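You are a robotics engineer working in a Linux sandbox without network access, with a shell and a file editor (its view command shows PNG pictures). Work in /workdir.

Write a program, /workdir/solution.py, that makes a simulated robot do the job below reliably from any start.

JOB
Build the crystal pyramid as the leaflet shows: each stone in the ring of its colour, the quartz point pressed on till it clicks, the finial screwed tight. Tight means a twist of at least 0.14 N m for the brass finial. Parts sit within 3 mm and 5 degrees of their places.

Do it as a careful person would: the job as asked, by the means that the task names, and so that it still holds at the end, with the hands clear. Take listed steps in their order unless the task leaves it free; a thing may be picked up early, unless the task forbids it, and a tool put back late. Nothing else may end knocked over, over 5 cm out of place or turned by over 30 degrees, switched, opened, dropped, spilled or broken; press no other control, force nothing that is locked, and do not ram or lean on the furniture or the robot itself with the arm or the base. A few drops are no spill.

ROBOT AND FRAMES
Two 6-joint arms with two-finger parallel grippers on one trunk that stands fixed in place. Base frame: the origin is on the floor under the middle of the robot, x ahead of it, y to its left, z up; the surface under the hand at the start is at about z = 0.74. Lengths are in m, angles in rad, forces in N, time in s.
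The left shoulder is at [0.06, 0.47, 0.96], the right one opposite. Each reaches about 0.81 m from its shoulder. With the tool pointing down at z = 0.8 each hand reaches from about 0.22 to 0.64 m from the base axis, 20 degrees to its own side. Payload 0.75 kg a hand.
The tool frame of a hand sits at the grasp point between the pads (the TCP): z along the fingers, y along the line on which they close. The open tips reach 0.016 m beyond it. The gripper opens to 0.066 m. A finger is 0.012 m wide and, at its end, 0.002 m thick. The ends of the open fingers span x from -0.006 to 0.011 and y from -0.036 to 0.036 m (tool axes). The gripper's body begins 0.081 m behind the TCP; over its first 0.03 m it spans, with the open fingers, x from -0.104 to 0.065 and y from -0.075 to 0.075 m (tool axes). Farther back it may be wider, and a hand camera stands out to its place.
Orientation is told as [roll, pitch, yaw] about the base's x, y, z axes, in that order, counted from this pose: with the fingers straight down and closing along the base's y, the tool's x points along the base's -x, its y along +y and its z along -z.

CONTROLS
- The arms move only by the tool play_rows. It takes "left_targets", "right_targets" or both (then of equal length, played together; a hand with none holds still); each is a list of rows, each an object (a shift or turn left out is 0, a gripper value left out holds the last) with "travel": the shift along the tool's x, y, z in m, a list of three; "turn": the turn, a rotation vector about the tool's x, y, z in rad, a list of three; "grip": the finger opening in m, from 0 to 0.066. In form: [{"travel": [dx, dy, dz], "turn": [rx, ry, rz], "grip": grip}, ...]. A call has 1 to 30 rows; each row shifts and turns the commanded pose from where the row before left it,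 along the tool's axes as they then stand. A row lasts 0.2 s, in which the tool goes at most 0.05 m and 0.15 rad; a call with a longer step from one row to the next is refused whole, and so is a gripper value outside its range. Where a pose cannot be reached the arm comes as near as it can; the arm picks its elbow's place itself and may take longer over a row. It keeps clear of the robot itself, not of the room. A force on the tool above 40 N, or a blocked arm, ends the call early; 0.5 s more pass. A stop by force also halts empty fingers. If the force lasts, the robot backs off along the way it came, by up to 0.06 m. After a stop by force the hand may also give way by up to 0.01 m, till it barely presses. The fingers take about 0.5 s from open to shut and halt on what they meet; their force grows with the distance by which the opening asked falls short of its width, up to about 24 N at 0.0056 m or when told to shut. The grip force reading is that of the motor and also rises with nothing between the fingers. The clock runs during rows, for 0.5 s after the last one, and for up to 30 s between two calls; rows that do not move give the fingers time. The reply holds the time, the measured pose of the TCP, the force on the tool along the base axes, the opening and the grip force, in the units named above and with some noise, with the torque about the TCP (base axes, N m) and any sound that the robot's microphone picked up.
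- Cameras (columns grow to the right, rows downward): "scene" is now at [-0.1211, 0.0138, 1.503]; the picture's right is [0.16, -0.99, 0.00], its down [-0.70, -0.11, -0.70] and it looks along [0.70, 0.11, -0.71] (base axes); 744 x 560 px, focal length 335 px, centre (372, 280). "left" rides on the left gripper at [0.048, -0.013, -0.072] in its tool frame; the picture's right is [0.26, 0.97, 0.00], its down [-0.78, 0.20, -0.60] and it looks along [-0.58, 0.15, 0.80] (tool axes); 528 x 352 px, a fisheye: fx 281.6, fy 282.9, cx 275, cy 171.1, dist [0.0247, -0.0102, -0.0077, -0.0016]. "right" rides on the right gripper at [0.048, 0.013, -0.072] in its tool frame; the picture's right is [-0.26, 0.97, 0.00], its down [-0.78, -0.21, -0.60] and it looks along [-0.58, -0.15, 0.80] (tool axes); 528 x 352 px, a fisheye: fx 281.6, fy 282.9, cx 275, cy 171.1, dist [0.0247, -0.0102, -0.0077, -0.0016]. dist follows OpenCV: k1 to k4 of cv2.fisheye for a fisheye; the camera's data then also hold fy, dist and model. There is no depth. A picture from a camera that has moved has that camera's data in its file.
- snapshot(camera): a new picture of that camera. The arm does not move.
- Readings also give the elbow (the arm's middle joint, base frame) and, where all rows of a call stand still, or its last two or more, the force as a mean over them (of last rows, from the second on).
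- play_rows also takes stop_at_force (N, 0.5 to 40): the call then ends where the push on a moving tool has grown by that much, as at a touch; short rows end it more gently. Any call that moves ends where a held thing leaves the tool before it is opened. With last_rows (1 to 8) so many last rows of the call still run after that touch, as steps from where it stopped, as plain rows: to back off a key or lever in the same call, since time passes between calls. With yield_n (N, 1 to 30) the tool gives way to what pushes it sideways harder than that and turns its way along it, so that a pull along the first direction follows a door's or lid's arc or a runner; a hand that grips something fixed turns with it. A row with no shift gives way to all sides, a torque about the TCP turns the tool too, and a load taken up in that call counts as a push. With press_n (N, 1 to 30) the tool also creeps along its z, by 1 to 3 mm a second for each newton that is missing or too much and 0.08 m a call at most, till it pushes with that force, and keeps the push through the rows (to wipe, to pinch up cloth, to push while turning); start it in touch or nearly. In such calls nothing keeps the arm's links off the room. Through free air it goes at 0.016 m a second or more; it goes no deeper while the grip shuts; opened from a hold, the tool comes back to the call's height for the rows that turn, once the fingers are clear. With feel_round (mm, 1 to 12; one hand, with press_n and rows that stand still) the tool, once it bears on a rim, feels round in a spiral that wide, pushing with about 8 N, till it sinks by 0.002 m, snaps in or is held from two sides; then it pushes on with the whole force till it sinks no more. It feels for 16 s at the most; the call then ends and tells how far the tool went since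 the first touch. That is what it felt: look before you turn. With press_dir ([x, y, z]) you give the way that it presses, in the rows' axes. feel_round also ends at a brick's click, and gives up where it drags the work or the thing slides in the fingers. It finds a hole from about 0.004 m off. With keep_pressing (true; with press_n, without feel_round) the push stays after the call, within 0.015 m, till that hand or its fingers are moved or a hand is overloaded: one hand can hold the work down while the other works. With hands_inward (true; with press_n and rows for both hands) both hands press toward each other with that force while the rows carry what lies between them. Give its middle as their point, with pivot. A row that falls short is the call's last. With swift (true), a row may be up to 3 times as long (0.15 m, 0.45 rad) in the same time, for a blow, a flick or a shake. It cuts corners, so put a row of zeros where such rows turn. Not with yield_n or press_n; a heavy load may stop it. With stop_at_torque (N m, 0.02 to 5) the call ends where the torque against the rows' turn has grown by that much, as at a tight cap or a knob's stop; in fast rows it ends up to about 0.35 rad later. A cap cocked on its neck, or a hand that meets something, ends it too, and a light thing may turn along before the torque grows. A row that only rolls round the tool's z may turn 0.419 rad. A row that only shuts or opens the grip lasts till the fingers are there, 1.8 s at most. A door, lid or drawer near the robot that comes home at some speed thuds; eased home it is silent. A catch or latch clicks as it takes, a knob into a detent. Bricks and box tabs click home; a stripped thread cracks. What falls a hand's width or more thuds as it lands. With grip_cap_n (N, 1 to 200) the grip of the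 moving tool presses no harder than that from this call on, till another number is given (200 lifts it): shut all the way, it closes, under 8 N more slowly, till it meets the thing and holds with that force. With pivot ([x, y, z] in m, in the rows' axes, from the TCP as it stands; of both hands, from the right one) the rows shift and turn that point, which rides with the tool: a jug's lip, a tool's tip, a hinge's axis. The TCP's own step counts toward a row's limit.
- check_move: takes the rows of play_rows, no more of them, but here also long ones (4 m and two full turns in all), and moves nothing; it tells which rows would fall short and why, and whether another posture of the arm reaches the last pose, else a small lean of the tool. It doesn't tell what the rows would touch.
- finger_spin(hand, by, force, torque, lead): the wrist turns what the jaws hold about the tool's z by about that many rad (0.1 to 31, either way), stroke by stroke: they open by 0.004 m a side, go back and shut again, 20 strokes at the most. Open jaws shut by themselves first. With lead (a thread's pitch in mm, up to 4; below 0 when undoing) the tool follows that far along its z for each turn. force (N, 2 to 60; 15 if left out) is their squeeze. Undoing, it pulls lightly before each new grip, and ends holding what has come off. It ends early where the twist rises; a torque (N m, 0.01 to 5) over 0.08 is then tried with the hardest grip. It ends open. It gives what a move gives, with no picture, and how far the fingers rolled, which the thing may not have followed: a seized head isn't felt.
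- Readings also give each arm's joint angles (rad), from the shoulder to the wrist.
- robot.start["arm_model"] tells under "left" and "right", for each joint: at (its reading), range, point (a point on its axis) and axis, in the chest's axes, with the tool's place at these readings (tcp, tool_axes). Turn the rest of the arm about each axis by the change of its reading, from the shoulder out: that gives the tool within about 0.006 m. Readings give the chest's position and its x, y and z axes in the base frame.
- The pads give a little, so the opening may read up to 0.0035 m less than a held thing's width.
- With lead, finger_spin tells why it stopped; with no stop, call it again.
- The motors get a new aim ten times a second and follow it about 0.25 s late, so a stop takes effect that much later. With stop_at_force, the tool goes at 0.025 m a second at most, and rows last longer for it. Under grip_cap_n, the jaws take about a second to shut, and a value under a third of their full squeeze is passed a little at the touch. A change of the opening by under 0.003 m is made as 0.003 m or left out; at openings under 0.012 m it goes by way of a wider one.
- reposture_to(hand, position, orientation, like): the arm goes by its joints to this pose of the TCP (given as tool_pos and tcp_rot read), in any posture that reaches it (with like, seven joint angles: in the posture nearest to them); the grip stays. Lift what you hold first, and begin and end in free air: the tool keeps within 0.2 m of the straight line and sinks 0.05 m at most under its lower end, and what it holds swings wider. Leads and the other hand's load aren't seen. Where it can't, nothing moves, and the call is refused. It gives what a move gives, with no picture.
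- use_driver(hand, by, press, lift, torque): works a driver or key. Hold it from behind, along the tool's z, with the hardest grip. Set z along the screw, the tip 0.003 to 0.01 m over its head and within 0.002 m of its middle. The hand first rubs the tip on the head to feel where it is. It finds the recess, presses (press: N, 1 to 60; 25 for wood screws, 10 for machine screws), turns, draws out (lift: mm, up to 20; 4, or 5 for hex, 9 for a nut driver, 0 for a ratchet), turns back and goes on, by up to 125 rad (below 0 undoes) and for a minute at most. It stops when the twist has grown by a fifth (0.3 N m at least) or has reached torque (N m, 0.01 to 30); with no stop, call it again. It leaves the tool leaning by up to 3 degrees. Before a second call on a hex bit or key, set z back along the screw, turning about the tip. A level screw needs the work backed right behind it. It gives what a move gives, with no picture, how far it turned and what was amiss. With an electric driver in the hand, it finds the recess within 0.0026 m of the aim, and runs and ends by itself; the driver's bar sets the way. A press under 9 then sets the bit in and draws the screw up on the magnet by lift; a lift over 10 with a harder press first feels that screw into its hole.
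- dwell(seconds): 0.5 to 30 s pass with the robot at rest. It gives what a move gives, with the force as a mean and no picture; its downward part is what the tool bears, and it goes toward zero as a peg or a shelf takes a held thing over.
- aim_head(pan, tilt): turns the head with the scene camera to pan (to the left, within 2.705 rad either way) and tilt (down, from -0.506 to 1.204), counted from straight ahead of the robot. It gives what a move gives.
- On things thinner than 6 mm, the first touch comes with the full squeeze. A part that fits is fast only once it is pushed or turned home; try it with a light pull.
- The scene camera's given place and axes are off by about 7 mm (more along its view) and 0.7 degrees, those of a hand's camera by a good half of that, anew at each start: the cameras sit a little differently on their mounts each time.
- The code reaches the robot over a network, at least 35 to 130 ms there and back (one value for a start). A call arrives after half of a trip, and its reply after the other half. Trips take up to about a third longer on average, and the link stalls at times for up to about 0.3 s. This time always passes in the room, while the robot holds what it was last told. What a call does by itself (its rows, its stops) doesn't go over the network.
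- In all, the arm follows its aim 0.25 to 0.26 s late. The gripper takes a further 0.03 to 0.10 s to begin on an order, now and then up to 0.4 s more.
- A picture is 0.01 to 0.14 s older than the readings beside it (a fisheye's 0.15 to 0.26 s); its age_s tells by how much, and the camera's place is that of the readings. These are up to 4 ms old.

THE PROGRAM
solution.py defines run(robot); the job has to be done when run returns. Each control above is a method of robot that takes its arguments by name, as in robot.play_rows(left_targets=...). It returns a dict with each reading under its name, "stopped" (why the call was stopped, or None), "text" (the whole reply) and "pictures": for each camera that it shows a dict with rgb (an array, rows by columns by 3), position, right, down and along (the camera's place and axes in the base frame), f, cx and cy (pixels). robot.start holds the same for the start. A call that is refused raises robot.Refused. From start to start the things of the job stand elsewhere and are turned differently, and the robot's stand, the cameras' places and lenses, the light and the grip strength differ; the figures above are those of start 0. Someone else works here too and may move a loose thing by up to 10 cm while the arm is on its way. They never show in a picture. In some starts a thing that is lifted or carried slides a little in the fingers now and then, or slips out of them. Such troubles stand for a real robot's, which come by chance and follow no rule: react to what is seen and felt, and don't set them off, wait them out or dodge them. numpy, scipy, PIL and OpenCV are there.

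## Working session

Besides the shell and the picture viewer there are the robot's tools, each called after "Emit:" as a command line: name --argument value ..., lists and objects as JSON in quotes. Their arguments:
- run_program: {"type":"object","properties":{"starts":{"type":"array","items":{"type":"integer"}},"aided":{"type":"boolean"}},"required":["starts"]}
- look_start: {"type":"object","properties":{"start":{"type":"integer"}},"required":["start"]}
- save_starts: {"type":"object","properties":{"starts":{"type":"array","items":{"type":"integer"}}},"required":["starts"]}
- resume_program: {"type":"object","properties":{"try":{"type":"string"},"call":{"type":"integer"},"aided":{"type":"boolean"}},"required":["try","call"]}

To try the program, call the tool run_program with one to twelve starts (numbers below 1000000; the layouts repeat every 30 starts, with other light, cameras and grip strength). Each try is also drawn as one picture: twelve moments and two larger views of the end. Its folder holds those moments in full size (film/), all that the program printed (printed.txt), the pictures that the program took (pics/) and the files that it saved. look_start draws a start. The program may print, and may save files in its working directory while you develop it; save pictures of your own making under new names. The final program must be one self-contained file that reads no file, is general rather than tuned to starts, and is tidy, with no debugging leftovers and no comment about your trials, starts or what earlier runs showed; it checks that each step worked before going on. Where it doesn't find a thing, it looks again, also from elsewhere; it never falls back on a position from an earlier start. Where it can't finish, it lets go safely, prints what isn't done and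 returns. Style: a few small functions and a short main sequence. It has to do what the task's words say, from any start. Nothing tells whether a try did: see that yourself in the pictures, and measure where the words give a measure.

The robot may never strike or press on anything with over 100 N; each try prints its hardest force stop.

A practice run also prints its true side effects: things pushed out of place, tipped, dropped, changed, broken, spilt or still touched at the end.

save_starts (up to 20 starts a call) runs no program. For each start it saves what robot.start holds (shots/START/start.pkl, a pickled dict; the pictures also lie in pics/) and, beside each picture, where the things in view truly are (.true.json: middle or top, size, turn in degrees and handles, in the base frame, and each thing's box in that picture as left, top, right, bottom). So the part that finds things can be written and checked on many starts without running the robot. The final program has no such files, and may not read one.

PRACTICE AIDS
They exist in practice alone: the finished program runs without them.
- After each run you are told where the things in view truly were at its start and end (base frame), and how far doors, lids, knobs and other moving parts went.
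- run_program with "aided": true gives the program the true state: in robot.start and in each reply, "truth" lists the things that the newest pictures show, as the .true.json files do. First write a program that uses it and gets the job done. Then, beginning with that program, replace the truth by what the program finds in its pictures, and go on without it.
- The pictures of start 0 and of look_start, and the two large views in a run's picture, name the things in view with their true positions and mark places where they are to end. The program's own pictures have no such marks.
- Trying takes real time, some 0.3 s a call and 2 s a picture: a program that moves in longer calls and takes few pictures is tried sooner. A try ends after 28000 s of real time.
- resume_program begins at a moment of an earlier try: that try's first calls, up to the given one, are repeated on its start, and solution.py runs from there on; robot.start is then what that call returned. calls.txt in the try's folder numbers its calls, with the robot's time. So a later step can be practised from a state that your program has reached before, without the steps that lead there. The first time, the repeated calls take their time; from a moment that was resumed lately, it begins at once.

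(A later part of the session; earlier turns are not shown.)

View /tmp/v.png

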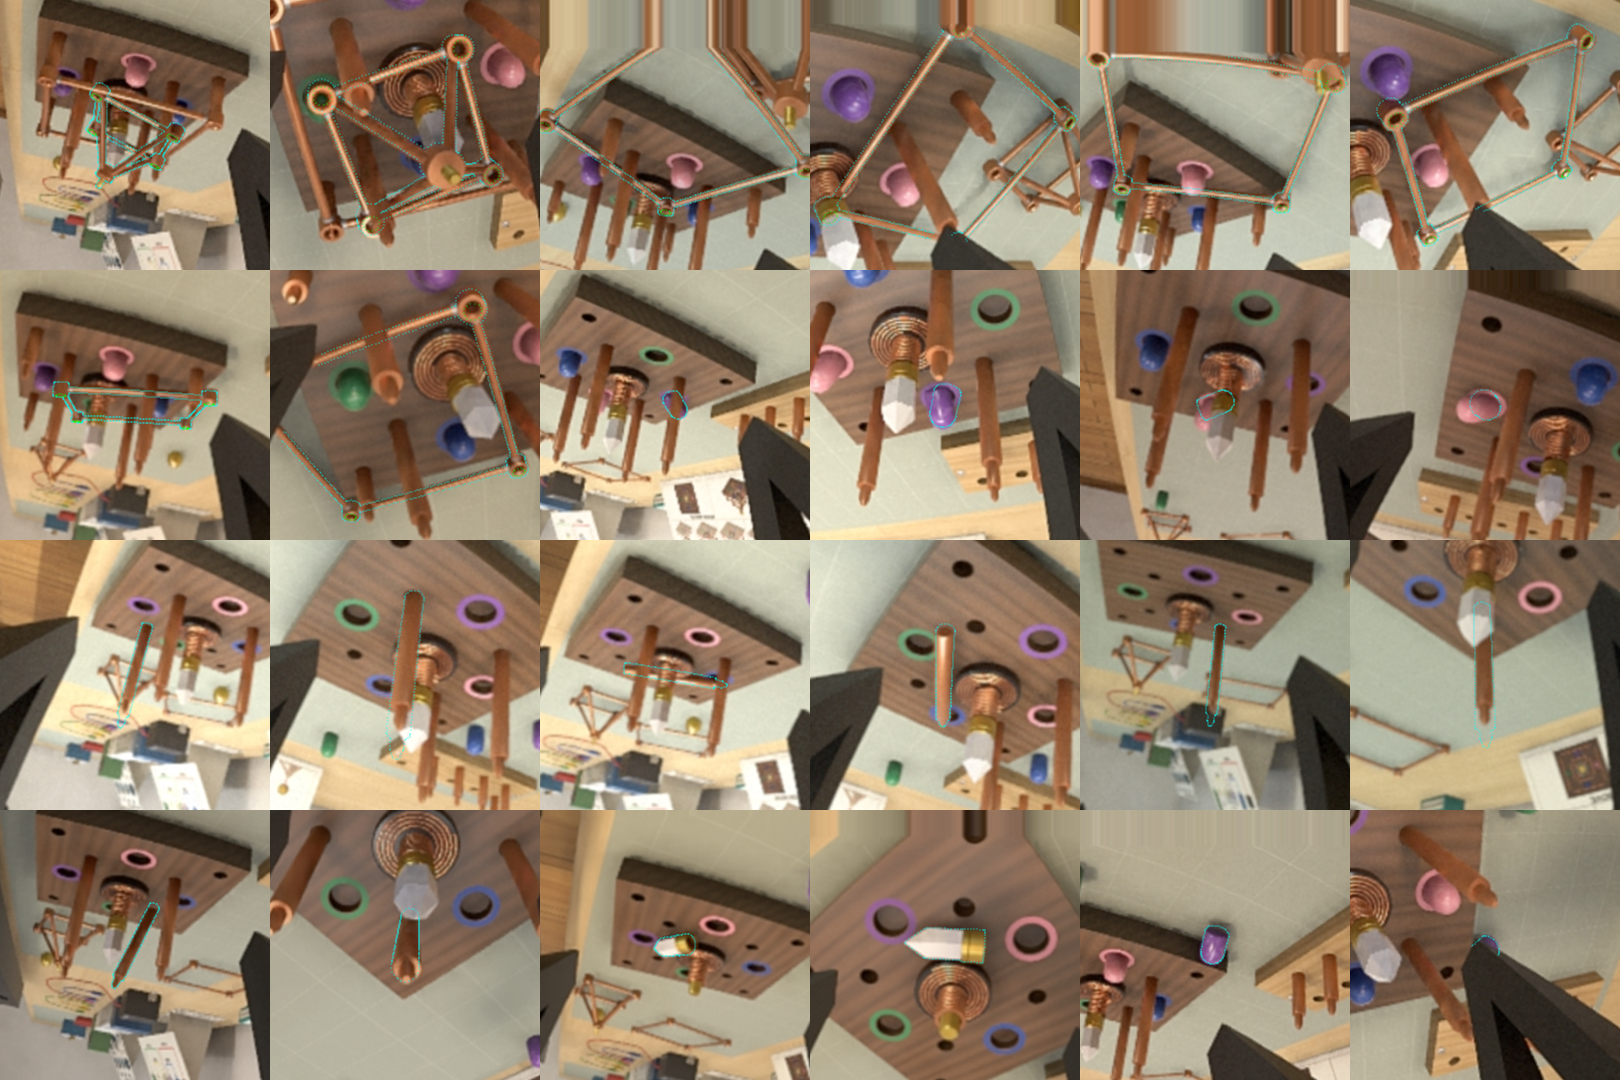

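```bash
cd /workdir && wc -l src/* && cat src/k_job.py
```

```text
   90 src/a_poses.py
  163 src/b_shapes.py
  107 src/c_kit.py
  192 src/d_vision.py
  100 src/e_survey.py
  195 src/f_arm.py
   76 src/g_calib.py
  206 src/h_bench.py
  166 src/i_plan.py
  308 src/j_moves.py
  194 src/k_job.py
 1797 total
# ---------------------------------------------------------------------------------------------- the job

def calibrate(bench, arms, count):
    """Shows the plinth to each hand's camera from several sides, and works out the arms' errors. Gives the pictures."""
    taken = []
    for arm in arms:
        views = most_unlike(arm, clear_views(bench, arm, carry(bench.plinth.pose, CENTRE * MM), (0.915, 0.98)), count)
        pictures = [look_from(bench, arm, view) for view in views]
        if arm.mat is None:
            arm.mount = arm.lens = find_mount(arm, pictures)
            arm.mat = mat_colour(pictures)
            for picture in pictures:
                picture.mount = arm.mount
                picture.classify(arm.mat)
        taken += [(arm, picture) for picture in pictures]
    bench.plinth_poses.append(bench.plinth.pose)
    unused = list(taken)
    for _ in range(3):
        for arm, picture in list(unused):
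            picture.pose = arm.pose_at(picture.joints) @ arm.lens
            pose, quality, information = find_plinth(picture, bench.plinth.pose, bench.things(bench.plinth))
            if quality > 0.65:
                bench.sightings.append((arm, picture.joints, len(bench.plinth_poses) - 1, inv(picture.pose) @ pose, information))
                unused.remove((arm, picture))
        bench.put(bench.plinth, solve_offsets(bench.arms, bench.sightings, bench.plinth_poses)[-1])
    for arm, picture in taken:
        picture.pose = arm.pose_at(picture.joints) @ arm.lens
    return [picture for _, picture in taken]


def get_bearings(bench):
    """Calibrates the arms and the head on the plinth, and finds everything on the table."""
    plinth, rack = bench.plinth, bench.rack
    for arm in bench.arms:
        arm.reposture(arm.joints_for(arm.rest_pose()))
    bench.robot.aim_head(pan=0.05, tilt=0.9)
    head = bench.head_picture()
    rough = bench.search(plinth, [head], plinth.stances)[0][1]
    bench.put(plinth, rough)
    bench.map_table([head])
    pictures = calibrate(bench, bench.arms[::-1], 7)
    bench.head_error = plinth.pose @ inv(fit([head], PLINTH, rough, [0.01] * 5 + [0.02], radii=(3, 2, 2))[0]) @ bench.head_error
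    pictures += look_around(bench)
    rack.pose = upright(bench.search(rack, pictures, rack.stances, shape=FULL_RACK)[0][1])
    for part, slot in zip([part for part in bench.parts if part.shape in RACKED], RACK_SLOTS):
        part.pose = rack.pose @ frame(np.array(slot) * MM)
    for part in sorted(bench.parts, key=lambda part: (part.order > 4, part.shape in (DISC, QUARTZ))):
        if part.pose is None:
            evidence, pose = bench.search(part, pictures, part.stances)[0]
            part.pose = upright(pose) if evidence > 0.15 else None
    bench.map_table(pictures)


def inspect(bench, parts):
    """Looks at the plinth from several sides, and checks how some parts sit on it. Gives the pictures."""
    pictures = look_at(bench, bench.plinth, 3)
    if not pictures:
        raise Trouble('there is no clear view of the plinth')
    bench.spot(bench.plinth, pictures)
    for part in parts:
        bench.check_seat(part, pictures)
    return pictures


def look_for(bench, part, pictures):
    """Searches everywhere for a part that has gone, standing or lying, and looks closely at the likeliest places."""
    if part.shunned:
        inspect(bench, [part])
    if part.pose is not None:
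        return
    stances = part.stances + part.lying(np.linspace(0, 2 * np.pi, 48, endpoint=False))
    guesses = bench.search(part, pictures, stances) + bench.search(part, pictures, stances, level=0.026)
    guesses += [bench.weigh(part, pictures, part.last_rest)] if part.last_rest is not None else []
    for _, guess in best_first(guesses)[:4]:
        part.pose = guess
        close, middle = look_at(bench, part, 2) or pictures, carry(guess, np.array([0, 0, part.height / 2]))
        starts = [guess] if guess[2, 2] > 0.7 else [guess, yawed(np.pi, middle) @ frame(-middle) @ guess]
        evidence, pose = best_first(bench.weigh(part, close, start, loose=True) for start in starts)[0]
        if evidence > 0.35:
            part.pose = rested(part, pose)
            return
    part.pose = None


def take_stock(bench):
    """Looks the table over, and finds again whatever is no longer where it was."""
    pictures = look_around(bench)
    bench.spot(bench.plinth, pictures)
    pictures += inspect(bench, bench.exposed())
    for part in bench.loose():
        evidence, pose = bench.weigh(part, pictures, part.pose)
        part.last_rest, part.pose = part.pose, part.pose if evidence > 0.25 and norm(pose[:3, 3] - part.pose[:3, 3]) < 0.008 else None
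    for part in bench.parts:
        if part.pose is None:
            look_for(bench, part, pictures)


def draw_plinth_near(bench):
    """Clears a way and slides the plinth to where the left arm reaches all over it."""
    arm, plinth = bench.arms[0], bench.plinth
    planner = Planner(bench, plinth, TOLL)
    plan = planner.sliding(arm) if norm(plinth.pose[:2, 3] - bench.berth) > 0.03 else NO_PLAN
    if plan.arm and norm(plan.goal[-1][:2, 3] - plinth.pose[:2, 3]) > 0.02:
        route = plan.goal
        clear_way(planner, plan, route[3:])
        pick(bench, arm, plinth, plan.grasp)
        arm.steer([step for before, after in zip(route, route[1:]) for step in between(before @ inv(arm.hold), after @ inv(arm.hold), 0.008)])
        bench.put(plinth, plinth.pose)
        let_go(bench, arm)
        calibrate(bench, [arm], 6)
    bench.berth = plinth.pose[:2, 3]


def bring(bench, part):
    """Gets a part within reach, and seats it. Gives the arm that holds it and the arm that watches it."""
    draw_plinth_near(bench)
    ideal = Planner(bench, part).seating(ideal=True)
    for patience in (4.5, 6, 8, 50):
        plan = Planner(bench, part).seating()
        if plan.cost < ideal.cost + patience:
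            lift(bench, plan, part)
            return plan.arm, insert(bench, plan.arm, plan.goal)
        ferry(bench, part)
    raise Trouble(f'the {part.name} cannot be brought to its place')


def straighten(bench, part):
    """Takes hold of a seated part again, and sets it straight. Gives the arm that holds it and the arm that watches it."""
    _, arm, grasp, _ = Planner(bench, part).seating()
    if arm is None:
        raise Trouble(f'the {part.name} cannot be gripped again')
    pick(bench, arm, part, grasp)
    home = bench.plinth.pose @ part.seat @ inv(arm.hold)
    arm.steer(between(arm.pose, raised(home, arm.pose[2, 3] - home[2, 3]), 0.0015))
    return arm, arm


def fit_part(bench, part):
    """Seats a part, makes it fast, and checks how it sits. What is left of a lean after two more tries is put up with."""
    for tries in range(3):
        if part.pose is None:
            raise Trouble(f'the {part.name} is not to be seen')
        arm, watcher = straighten(bench, part) if part.seated else bring(bench, part)
        part.fast = part.fast or (click_home(arm) if part.shape is QUARTZ else screw_tight(bench, arm))
        let_go(bench, arm)
        picture = watcher.picture()
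        bench.spot_plinth(picture)
        bench.check_seat(part, [picture])
        if part.fitted or (tries == 2 and part.seated and part.fast):
            part.fitted = True
            return
    raise Trouble(f'the {part.name} does not sit right')


def fit_parts(bench, count):
    """Sees to it that the first so many parts are fitted, in the leaflet's order."""
    for part in bench.parts[:count]:
        if not part.fitted:
            fit_part(bench, part)


def persist(bench, step, *details):
    """Does a step; after a trouble it frees the hands, takes stock and tries again."""
    for attempt in range(6):
        try:
            if attempt and bench.rack.pose is not None:
                for arm in bench.arms:
                    put_aside(bench, arm)
                take_stock(bench)
            return step(bench, *details)
        except (Trouble, bench.robot.Refused) as trouble:
            print(f'Trouble: {trouble}.')
    raise Trouble('too many tries have failed')


def build(bench):
    """Fits one part after the other; before the frames go on and at the end, the work is looked over and mended."""
    for count in range(1, len(bench.parts) + 1):
        persist(bench, fit_parts, count)
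        if count == len(bench.parts) or bench.parts[count].shape is TIE:
            persist(bench, inspect, bench.exposed())
            persist(bench, fit_parts, count)


def run(robot):
    bench = Bench(robot)
    with contextlib.suppress(Trouble):
        persist(bench, get_bearings)
        build(bench)
    for step, arm in itertools.product((put_aside, park), bench.arms):
        with contextlib.suppress(Trouble, robot.Refused):
            step(bench, arm)
    amiss = [part.name for part in bench.parts if not part.fitted]
    print(f'Not done: {", ".join(amiss)}.' if amiss else 'The pyramid is built.')
```

```bash
cd /workdir && cat src/h_bench.py
```

```text
# ---------------------------------------------------------------------------------------------- the bench

LOW, HIGH = np.array([0.15, -0.6]), np.array([0.82, 0.68])
OWN_BODY = np.concatenate([block_points(0.1, 0.16, -0.6, 0.6, 0.1)[::3] + (0, 0, TABLE)]
                          + [ring(0.075, 24) + (0.06, 0.47 * side, z) for side in (1, -1) for z in np.arange(0.86, 1.05, 0.02)])


def best_first(pairs):
    return sorted(pairs, key=lambda pair: -pair[0])


def cheapest_first(pairs):
    return sorted(pairs, key=lambda pair: pair[0])


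def upright(pose):
    return yawed(heading(pose[:, 0]), (*pose[:2, 3], TABLE))


def rested(part, pose):
    """The pose, made quite upright or level if the part nearly stands on the table, or a peg nearly lies on it or on the plinth."""
    middle = carry(pose, np.array([0, 0, part.height / 2]))
    for level in (TABLE, TABLE + 0.026):
        if part.shape in RACKED and abs(pose[2, 2]) < 0.1 and abs(middle[2] - part.width / 2 - level) < 0.004:
            return frame((*middle[:2], level)) @ part.lying([heading(-pose[:, 2])])[0]
    return upright(pose) if pose[2, 2] > 0.98 and abs(pose[2, 3] - TABLE) < 0.003 else pose


def longest_run(values):
    """The first and last index of the stretch with the greatest sum."""
    sums = np.cumsum(values)
    last = (sums - np.minimum.accumulate(sums)).argmax()
    return np.array([sums[:last + 1].argmin(), last])


class Bench:
    """What is known of the table and of the things on it."""

    def __init__(self, robot):
        self.robot, self.arms = robot, [Arm(robot, 'left'), Arm(robot, 'right')]
        self.plinth = Part('plinth', PLINTH, (0, 81.6, 24), 22, order=4, aims=RIM_AIMS)
        self.rack, self.parts = Part('rack', RACK, order=1), kit()
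        self.roof = self.parts[-2]
        self.clutter, self.mat, self.head_error, self.berth = OWN_BODY, None, np.eye(4), np.zeros(2)
        self.sightings, self.plinth_poses = [], []

    def other(self, arm):
        return self.arms[arm is self.arms[0]]

    def things(self, *but):
        return [thing for thing in (self.plinth, self.rack, *self.parts) if thing.pose is not None and thing not in but]

    def loose(self, *but):
        return [part for part in self.things(self.plinth, self.rack, *but) if not part.seated]

    def exposed(self):
        """The seated parts that no later one shuts in."""
        return [part for k, part in enumerate(self.parts) if part.seated
                and not any(later.seated and later.shape is LIDS.get(part.shape, PYRAMID) for later in self.parts[k + 1:])]

    def obstacles(self, *but):
        return [self.clutter] + [thing.skin for thing in self.things(*but)]

    def known(self, *but):
        return np.concatenate([np.zeros((0, 3))] + self.obstacles(*but)[1:])

    def put(self, thing, pose):
        """Notes where a thing is; what is seated on the plinth goes with it."""
        thing.pose = upright(pose) if thing is self.plinth else pose
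        for part in self.parts:
            if part.seated and all(part is not arm.load for arm in self.arms):
                part.pose = self.plinth.pose @ part.seat

    def head_picture(self):
        data = self.robot.snapshot(camera='scene')['pictures']['scene']
        axes = Rotation.from_matrix(np.array([data['right'], data['down'], data['along']]).T)
        picture = Picture(data, self.head_error @ frame(data['position'], axes.as_rotvec()))
        picture.classify(mat_colour([picture]))
        return picture

    def map_table(self, pictures):
        """Finds the mat, and takes whatever hides the wood beside or behind it as a heap to keep clear of."""
        survey = Survey(pictures, LOW, HIGH, self.known())
        mat, wood, places = survey.layer(0, ('mat',)), survey.layer(0, ('wood',)), survey.grid
        middle = (np.abs(places - (0.44, 0.05)) < (0.1, 0.33))[..., ::-1]
        (x0, x1), (y0, y1) = (longest_run((mat * middle[..., k:k + 1]).sum(1 - k) @ (1, -0.6)) * survey.CELL + LOW[k] for k in (0, 1))
        self.mat = np.array([(x0, y0), (x1, y0), (x1, y1), (x0, y1)])
        outside = (places[..., 0] > x0 + 0.05) & ((places < (x0, y0)) | (places > (x1, y1))).any(2)
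        hidden = cv2.morphologyEx((outside & (wood @ (1, -0.2) < 0)).astype('u1'), cv2.MORPH_OPEN, np.ones((5, 5)))
        depth = cv2.distanceTransform(cv2.morphologyEx(hidden, cv2.MORPH_CLOSE, np.ones((15, 15))), cv2.DIST_L2, 3) * survey.CELL
        heap = np.dstack([places, TABLE + np.minimum(3 * depth, 0.2)])[::4, ::4]
        self.clutter = np.r_[OWN_BODY, heap[(depth[::4, ::4] > 0) & (depth[::4, ::4] < 0.1)]]
        self.arms[0].left_bound = max(y1 + 0.27, 0.6)

    def weigh(self, thing, pictures, guess, loose=False, shape=None):
        """Fits a resting thing to some pictures, starting from a guess. Gives the weight of the evidence and the pose."""
        shape, others, points = shape or thing.shape, self.things(thing), carry(guess, thing.shape.skin)
        lean = 0.25 if loose else 0.04 if thing.shape in RACKED else 0.002
        spread, foot = [0.01, 0.01, 0.008 if loose else 0.001, lean, lean, 0.1], frame((*points[:, :2].mean(0), points[:, 2].min()))
        radii = (12, 8, 6, 4, 3, 2, 2)[len(pictures) > 3:]
        pose, quality, _ = fit(pictures, shape, guess, spread, others, radii, inv(guess) @ foot)
        return quality * colour_match(pictures, shape, pose, others), pose

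    def search(self, thing, pictures, stances, about=None, level=0.0, shape=None):
        """Searches the table, or the part of it about a pose, for a thing. Gives pairs of evidence and pose, the best first."""
        low, high = (LOW, HIGH) if about is None else (about[:2, 3] - 0.15, about[:2, 3] + 0.15)
        known = self.known(thing, self.plinth, self.rack) if level else self.known(thing)
        likely, found = list(Survey(pictures, low, high, known).search(shape or thing.shape, stances, 4, level)), []
        for score, rough in likely:
            if score >= 0.6 * likely[0][0]:
                evidence, pose = self.weigh(thing, pictures, rough, level > 0, shape)
                found.append((evidence * min(score / 0.4, 1), pose))
        return best_first(found)

    def either_way(self, part, pictures, guess):
        """Weighs a loose part at a guessed pose and turned end for end. It cannot be deep in the plinth, and is more likely upright."""
        found = []
        for start in (guess, guess @ pitched(np.pi, (0, 0, part.height))):
            evidence, pose = self.weigh(part, pictures, start, loose=True)
            buried = gaps_to_blocks(PLINTH.blocks, carry(inv(self.plinth.pose) @ pose, part.shape.skin)).min() < -0.006
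            found.append((0 if buried else evidence + 0.03 * pose[2, 2], pose))
        return best_first(found)[0]

    def search_build(self, part, pictures):
        """Searches over and about the plinth for a part that may lean or hang there. Gives pairs of evidence and pose."""
        middle = self.plinth.pose[:2, 3]
        likely = list(Survey(pictures, middle - 0.2, middle + 0.2, self.known(part, self.plinth, self.rack)).roam(part.shape, 4))
        return [self.either_way(part, pictures, rough) for score, rough in likely if score > 0.7 * likely[0][0]]

    def spot(self, thing, pictures):
        """Brings a resting thing's pose up to date from close pictures; it may have been moved some way."""
        evidence, pose = self.weigh(thing, pictures, thing.pose)
        if evidence < 0.45:
            stances = [frame((*-thing.pose[:2, 3], -TABLE)) @ thing.pose] if thing.order > 4 else thing.stances
            evidence, pose = best_first([(1.2 * evidence, pose)] + self.search(thing, pictures, stances, thing.pose))[0]
        if evidence < 0.3:
            raise Trouble(f'the {thing.name} is not where it was')
        self.put(thing, pose)

    def spot_plinth(self, picture):
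        """The plinth's pose as a close picture shows it, which takes up what is left of the arm's error there."""
        others = self.things(self.plinth) + [arm for arm in self.arms if arm.mount is not picture.mount]
        for _ in range(2):
            pose, quality, _ = fit([picture], PLINTH, self.plinth.pose, [0.003, 0.003, 0.001, 0.004, 0.004, 0.02], others, (14, 10, 6, 4, 3, 2, 2))
            if quality > 0.55:
                self.put(self.plinth, pose)
                return pose
            self.spot(self.plinth, [picture])
        raise Trouble('the plinth does not show clearly')

    def near_seat(self, part, seat, pictures, play=0.0012):
        """Fits a part near a seat; it may rock in a hole of the plinth or be wedged in its mouth. Gives its pose, or None."""
        others, spread = self.things(part), [play, play, 0.001 if part.fast else 0.004] + [20 * play] * 2 + [0.04]
        hole = frame((0, 0, 0.018 - part.seat[2, 3]))
        fits = [fit(pictures, part.shape, seat, spread, others, radii + (8, 6, 4, 3, 2, 2), hole) for radii in ((), (18, 12))]
        best, mouth = max(fits, key=lambda result: result[1]), seat @ frame((0, 0, part.depth))
        if best[1] < 0.75 and mouth[2, 3] < TABLE + 0.028:
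            wedged = [mouth @ frame(turn=lean * axis) @ frame((0, 0, -sunk)) for lean, sunk in ((0.12, 0.007), (0.3, 0.005)) for axis in ring(1, 8)]
            best = challenge(best, 10 + 2 * len(pictures), pictures, part.shape, wedged, [play, play, 0.002, 0.08, 0.08, 0.01], others, mouth)
        pose, quality, _ = best
        return pose if quality > 0.42 and quality + colour_match(pictures, part.shape, pose, others) > 0.95 else None

    def finial_seat(self, plinth, pictures):
        """The finial's seat on the pyramid frame, which can sway and twist on its posts."""
        roof = self.near_seat(self.roof, plinth @ self.roof.seat, pictures)
        return (plinth if roof is None else roof @ inv(self.roof.seat)) @ self.parts[-1].seat

    def check_seat(self, part, pictures):
        """Notes whether some pictures show a part seated, and fitted. A tight finial is where the frame under it is."""
        seat = self.plinth.pose @ part.seat
        if part.shape is FINIAL and part.fast:
            pose, gauge = self.finial_seat(self.plinth.pose, pictures), carry(inv(part.seat) @ self.roof.seat, PYRAMID.skin)
        else:
            pose, gauge = self.near_seat(part, seat, pictures), part.shape.skin
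        if pose is None and part.fast and part.shape in FASTENED:
            pose = seat
        if pose is None and part.fitted and colour_match(pictures, part.shape, seat, self.things(part)) > 0.35:
            pose = seat
        part.pose, part.seated, part.fitted = pose, False, False
        if pose is not None:
            astray = carry(pose, gauge) - carry(seat, gauge)
            straight = norm(astray, axis=1).max() < 0.003
            part.seated = straight or part.shape in FASTENED or (astray[:, 2].max() < 0.003 and part.shape not in STONE.values())
            part.fitted = straight and part.fast


class Floor:
    """How far each place on the table is from some obstacles and from a line round the mat and the strip left of it."""
    CELL = 0.003

    def __init__(self, mat, clouds):
        self.free = np.zeros(((HIGH - LOW) / self.CELL).astype(int), 'u1')
        corners = np.array(self.cells(mat + [(0, 0), (0, 0), (0, 0.09), (0, 0.09)]))[::-1].T.astype('i4')
        cv2.polylines(cv2.fillConvexPoly(self.free, corners, 1), [corners], True, 1, int(0.04 / self.CELL))
        self.free[self.cells(np.concatenate(clouds))] = 0
        self.gaps = cv2.distanceTransform(self.free, cv2.DIST_L2, 3) * self.CELL

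    def cells(self, points):
        cells = np.clip(np.round((points[..., :2] - LOW) / self.CELL).astype(int), 0, np.array(self.free.shape) - 1)
        return cells[..., 0], cells[..., 1]

    def room(self, places, points):
        """For each place, the least gap of some points set about it."""
        return self.gaps[self.cells(places[:, None, :2] + points[:, :2])].min(1)
```

```bash
cd /workdir && cat src/j_moves.py
```

```text
# ---------------------------------------------------------------------------------------------- getting about and looking

def way_across(bench, arm, goal, opening):
    """The lowest poses that lead from over the hand to over a goal: straight, or else by a way farther from the table's end."""
    space, floor = Space(arm, bench.obstacles(arm.load), opening), TABLE + 0.06 * (norm(goal[:2, 3] - arm.pose[:2, 3]) > 0.06)
    tree, lowest = KDTree(space.points), carry(arm.hold, arm.load.shape.skin[::3]) if arm.load else PAD[None, :3, 3]

    def free(joints, least_room):
        pose = arm.pose_at(joints)
        points = carry(pose, lowest)
        return min(space.gaps(pose).min(), tree.query(points)[0].min(), points[:, 2].min() - floor) > 0.022 and arm.room(joints) > least_room

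    for inward, level in itertools.product((0, 0.12), np.arange(0.78, 1.14, 0.015)):
        up, over = (raised(pose, max(level - pose[2, 3], 0)) for pose in (arm.pose, goal))
        aside = [frame((0, -inward * arm.side, 0)) @ pose for pose in (up, over) if inward]
        stops = [arm.joints_for(arm.within_reach(pose)) for pose in (up, *aside, over)]
        least_room = min(arm.room(stops[0]), arm.room(stops[-1]), 0.006) - 0.002
        if all(free(joints, least_room) for start, end in zip(stops, stops[1:]) for joints in arm.arc(start, end)):
            return [up, *aside, over]
    raise Trouble('there is no free way')


def travel(bench, arm, goal, opening=None):
    """Goes up, across and down to a pose."""
    up, *across = way_across(bench, arm, goal, max(opening or 0, arm.opening))
    if up[2, 3] > arm.pose[2, 3]:
        arm.plumb(up)
    for pose in across:
        arm.sweep(arm.within_reach(pose), opening)
    if across[-1][2, 3] > goal[2, 3]:
        arm.plumb(raised(goal, max(arm.pose[2, 3] - goal[2, 3] - 0.004, 0)), 0.004)
        arm.plumb(goal)


def park(bench, arm):
    if norm(arm.pose[:3, 3] - arm.rest_pose()[:3, 3]) > 0.04:
        travel(bench, arm, arm.rest_pose())


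def look_from(bench, arm, pose):
    park(bench, bench.other(arm))
    travel(bench, arm, pose, OPEN)
    return arm.picture()


def clear_views(bench, arm, target, heights):
    space = Space(arm, bench.obstacles(), OPEN)
    return [view for view in views_of(arm, target, heights) if min(space.gaps(view).min(), arm.room(arm.joints_for(view))) > 0.025]


def look_around(bench):
    """Pictures of the whole table from both hands and from the head."""
    pictures = []
    for arm in bench.arms:
        for x, y in ((0.3, 0.36), (0.6, 0.38), (0.58, 0.1), (0.3, 0.1)):
            pictures += [look_from(bench, arm, view) for view in clear_views(bench, arm, np.array([x, y * arm.side, TABLE]), (1.0,))[:1]]
        park(bench, arm)
    return pictures + [bench.head_picture()]


def look_at(bench, thing, count):
    """Close pictures of a thing from several sides."""
    target = thing.skin.mean(0)
    for arm, height in itertools.product(bench.arms[::1 if target[1] > -0.05 else -1], (0.08, 0.12, 0.17, 0.22)):
        views = clear_views(bench, arm, target, (target[2] + height + (0.08 if thing.shape.blocks else 0),))
        if len(views) >= 3 * count:
            return [look_from(bench, arm, view) for view in most_unlike(arm, views[:8 * count], count)]
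    return []


def lookout(bench, arm, part, pose):
    """The lowest pose behind a grasp at which the open hand is clear of the part and of all else."""
    space, back = Space(arm, bench.obstacles(), OPEN), pose[:3, 2] * (0.6, 0.6, 1) / pose[2, 2]
    rise = part.skin[:, 2].max() + 0.025 - (pose @ PAD)[2, 3]
    while rise < 0.25 and min(space.gaps(frame(rise * back) @ pose).min(), arm.room(arm.joints_for(frame(rise * back) @ pose))) < 0.015:
        rise += 0.01
    return arm.within_reach(frame(rise * back) @ pose)


# ---------------------------------------------------------------------------------------------- taking and placing

STROKE, FIRM_TWIST, FULL_TWIST = 2.1, 0.17, 0.22


def pick(bench, arm, part, grasp):
    """Looks at a part from close by, and takes hold of it."""
    planned = part.pose @ grasp
    part.shunned.append(planned)
    picture = look_from(bench, arm, lookout(bench, arm, part, planned))
    if part.seated:
        bench.spot_plinth(picture)
        bench.check_seat(part, [picture])
    else:
        bench.spot(part, [picture])
        part.last_rest = part.pose
    if part.pose is None or norm(screw(inv(planned) @ part.pose @ grasp) * (1, 1, 1, 0.06, 0.06, 0.06)) > 0.012:
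        raise Trouble(f'the {part.name} has moved')
    goal = part.pose @ grasp
    arm.glide(raised(goal, arm.pose[2, 3] - goal[2, 3]), part.width + SPARE_TO_TAKE)
    arm.plumb(raised(goal, part.skin[:, 2].max() + 0.012 - (goal @ PAD)[2, 3]), 0.006)
    for gap in (0.005, 0, 0):
        if arm.pose[2, 3] - goal[2, 3] > gap + 0.001 and arm.touch(raised(goal, gap), 12 if gap else 8):
            break
    if arm.pose[2, 3] - goal[2, 3] > 0.005:
        raise Trouble(f'the fingers do not get down to the {part.name}')
    arm.grip(0)
    if not -0.0055 < arm.opening - part.width < 0.003:
        arm.grip(max(arm.opening, part.width) + SPARE_TO_LEAVE)
        raise Trouble(f'the {part.name} is not in the fingers')
    off = screw(inv(arm.pose @ PAD) @ goal @ PAD) * (1, 0, 1, 0, 1, 0)
    arm.load, arm.heard = part, ''
    arm.hold = arm.first_hold = PAD @ frame(off[:3], off[3:]) @ inv(grasp @ PAD)


def lift(bench, plan, part):
    pick(bench, plan.arm, part, plan.grasp)
    plan.arm.plumb(raised(plan.arm.pose, 0.02), 0.004)


def check_load(bench, arm, picture):
    """Sees how the held part sits in the fingers: as it was taken, or slid down and swivelled between them."""
    part, pads, own = arm.load, arm.pose @ PAD, picture.mount is arm.mount
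    others, snug = bench.things(part) + ([] if own else [arm]), [0.001, 0.0003, 0.0015, 0.006, 0.04, 0.01] if own else [0.003] * 3 + [0.06] * 3
    as_taken = fit([picture], part.shape, arm.pose @ arm.first_hold, snug, others, (12, 8, 6, 4, 3, 2, 2), inv(arm.first_hold) @ PAD)
    drops = (0, 0.008, -0.008, 0.018, 0.03)[:5 if part.shape in RACKED else 2]
    slides = list(itertools.product(drops, (0, 0.15, -0.15, 0.3, -0.3, 0.55, -0.55)))[:1 if as_taken[1] > 0.72 else None]
    starts = [pads @ pitched(swivel) @ inv(pads) @ raised(part.pose, -drop) for drop, swivel in slides]
    best = challenge(as_taken, 6, [picture], part.shape, starts, np.hypot(snug, [0.004, 0, 0.006, 0, 0.12, 0]), others, pads)
    if best[1] > 0.4:
        part.pose, arm.hold = best[0], inv(arm.pose) @ best[0]
        arm.first_hold = arm.first_hold if best is as_taken else arm.hold


def let_go(bench, arm):
    """Opens the fingers and withdraws to where the camera sees the part."""
    part, arm.load = arm.load, None
    arm.grip(arm.opening + 0.0014 + SPARE_TO_LEAVE)
    view = lookout(bench, arm, part, arm.pose)
    arm.plumb(raised(arm.pose, view[2, 3] - arm.pose[2, 3]), 0.01)
    arm.glide(view, OPEN)


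def set_down(bench, arm, goal):
    """Rests the held part on the table."""
    part = arm.load
    travel(bench, arm, raised(goal, 0.025) @ inv(arm.hold))
    check_load(bench, arm, arm.picture())
    arm.plumb(raised(goal, 0.008) @ inv(arm.hold), 0.005)
    arm.touch(raised(goal, -0.004) @ inv(arm.hold), 6)
    part.pose = part.last_rest = frame((part.pose - goal)[:3, 3] * (1, 1, 0)) @ goal
    let_go(bench, arm)
    bench.spot(part, [arm.picture()])


def clear_way(planner, plan, route):
    parts, reserved = planner.in_the_way(plan, route)
    for part in parts:
        ferry(planner.bench, part, reserved)


def ferry(bench, part, reserved=()):
    """Moves a part to a handier place on the table; unless it is making way itself, others make way for it."""
    planner = Planner(bench, part, np.inf if reserved else TOLL, reserved)
    plan = planner.ferrying()
    if plan is NO_PLAN:
        raise Trouble(f'the {part.name} cannot be reached')
    if not reserved:
        clear_way(planner, plan, [plan.goal])
    lift(bench, plan, part)
    set_down(bench, plan.arm, plan.goal)


def put_aside(bench, arm):
    """Frees a hand of what it holds."""
    if arm.load and (arm.load is bench.plinth or arm.load.seated):
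        let_go(bench, arm)
    elif arm.load:
        park(bench, bench.other(arm))
        plan = Planner(bench, arm.load).resting({arm: [(0, inv(arm.hold), inv(arm.hold))]})
        set_down(bench, arm, arm.load.last_rest if plan is NO_PLAN else plan.goal)


def post_watcher(bench, arm):
    """Brings the other hand's camera to where it sees the plinth and this hand's load, and gives that arm."""
    watcher, holder = bench.other(arm), KDTree(carry(arm.pose, HAND.skin)[:, :2])
    for view in clear_views(bench, watcher, carry(bench.plinth.pose, np.array([0, 0, 0.05])), (0.92, 0.96)):
        if holder.query(carry(view, HAND.skin)[:, :2])[0].min() > 0.07:
            travel(bench, watcher, view, OPEN)
            return watcher
    raise Trouble('there is no place to watch from')


def aim(bench, arm, watcher, place):
    """Looks at the held part and its mate, and gives the tool pose at which the part is home."""
    part, picture = arm.load, watcher.picture()
    plinth = bench.spot_plinth(picture)
    check_load(bench, arm, picture)
    goal = plinth @ place
    if part.shape is FINIAL:
        goal[:3, 3] = bench.finial_seat(plinth, [picture])[:3, 3]
    home = goal @ inv(arm.hold)
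    if norm(goal[:2, 3] - part.pose[:2, 3]) > 0.025 or arm.slack(home) < 0.03:
        raise Trouble(f'the place of the {part.name} is out of reach')
    if Space(arm, bench.obstacles(part), part.width).gaps(home).min() < 0:
        raise Trouble(f'the {part.name} sits askew in the fingers')
    return home


def lower(arm, home):
    """Lowers the held part till it rests; a rub on the way is not taken for the bottom. A stone would wedge if it were pressed."""
    depth, is_stone = arm.load.depth, arm.load.shape in STONE.values()
    if not arm.touch(raised(home, depth + 0.002)):
        arm.touch(raised(home, 0.001 if is_stone else -0.005))
    height = arm.pose[2, 3] - home[2, 3]
    if 0.003 < height < depth - 0.003 and arm.load.shape is not FINIAL and not is_stone:
        arm.touch(raised(arm.pose, -height - 0.005), 12)


def has_entered(bench, arm, watcher, seat):
    """Tells whether all of the held part is well into its mate."""
    part = arm.load
    if watcher is not arm or part.shape in RACKED:
        check_load(bench, arm, watcher.picture())
    return (part.skin - carry(seat, part.shape.skin))[:, 2].max() < (0.0085 if part.shape is FINIAL else min(0.6 * part.depth, 0.009))


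def check_landing(bench, arm):
    """Sees how a round part sits in the fingers while it stands on the rim of its mate, which tells its distance too."""
    part, picture = arm.load, arm.picture()
    drop = (bench.spot_plinth(picture) @ part.seat)[2, 3] + part.depth - part.pose[2, 3]
    if abs(drop) < 0.003:
        spread = [0.0015, 0.0015, 0.0002, 0.02, 0.02, 0.01]
        pose, quality, _ = fit([picture], part.shape, raised(part.pose, drop), spread, bench.things(part), (12, 8, 6, 4, 3, 2, 2))
        if quality > 0.4:
            arm.hold = arm.first_hold = inv(arm.pose) @ pose


def insert(bench, arm, goal):
    """Puts the held part into or onto its mate, and gives the arm that watches it.

    After some misses it feels for the hole; a stone would tip over from that, and is aimed a little nearer or farther instead.
    """
    part, place = arm.load, inv(bench.plinth.pose) @ goal
    part.shunned.append(goal @ inv(arm.hold))
    if part.shape is FINIAL:
        place = place @ yawed(STROKE - arm.side * arm.joints_for(goal @ inv(arm.hold))[5])
    hover, is_stone = part.depth + (0.04 if part.seat[2, 3] < 0.02 else 0.024), part.shape in STONE.values()
    travel(bench, arm, raised(bench.plinth.pose @ place, hover) @ inv(arm.hold))
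    watcher = post_watcher(bench, arm) if part.shape is TIE else arm
    for misses, nudge in enumerate((0, 0, 0.0012, 0.0012, -0.0012, 0.002)):
        for gap in (0.013, 0.006):
            home = aim(bench, arm, watcher, place)
            home[:2, 3] += is_stone * nudge * unit(home[:2, 0])
            arm.plumb(raised(home, part.depth + gap), 0.004)
        seat = home @ arm.hold
        lower(arm, home)
        part.seated = has_entered(bench, arm, watcher, seat)
        if misses >= 2 and not (part.seated or is_stone or part.shape is TIE):
            arm.feel()
            part.seated = has_entered(bench, arm, watcher, seat)
        if part.seated:
            return watcher
        if part.order > 4:
            check_landing(bench, arm)
        arm.plumb(raised(arm.pose, seat[2, 3] + hover - part.pose[2, 3]), 0.005)
    raise Trouble(f'the {part.name} does not go home')


def click_home(arm):
    """Presses the quartz point down, and tells whether it clicked."""
    for force, wobble in ((26, 0), (30, 0.004), (32, 0.007)):
        if 'snap' not in arm.heard:
            arm.push(force, wobble)
    arm.grip(arm.load.width + SPARE_TO_LEAVE)
    return 'snap' in arm.heard


def wring(arm):
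    """Twists on in small steps till the torque reads well above what is asked for. Tells whether it got firm."""
    torques = [0, 0, 0]
    while np.mean(torques[-3:]) < FULL_TWIST and len(torques) < 20:
        arm.roll(arm.side * arm.sent[5] - 0.04)
        torques.append(arm.reply[arm.name + '_torque'][2])
    return np.mean(torques[-3:]) > FIRM_TWIST


def screw_tight(bench, arm):
    """Screws the finial on stroke by stroke, and tells whether it came down on the frame and withstood a firm twist."""
    part, gap, snug = arm.load, 0.005, False
    for _ in range(20):
        resisted = wring(arm) if snug else 'torque' in (arm.roll(-STROKE, stop_at_torque=FIRM_TWIST) or '')
        arm.grip(part.width + SPARE_TO_TAKE)
        picture = arm.picture()
        seat = bench.finial_seat(bench.spot_plinth(picture), [picture])
        pose = bench.near_seat(part, raised(seat, gap), [picture], 0.0001)
        if pose is None:
            return False
        gap = pose[2, 3] - seat[2, 3]
        if snug and resisted:
            return True
        snug = resisted and gap < 0.002
        arm.plumb(raised(arm.pose, 0.008), 0.004)
        arm.roll(STROKE)
        arm.plumb(pointing(heading(-arm.pose[:, 0]), 0, pose[:3, 3] + (0, 0, part.pinch[2] + PAD[2, 3])), 0.003)
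        arm.grip(0)
    return False
```

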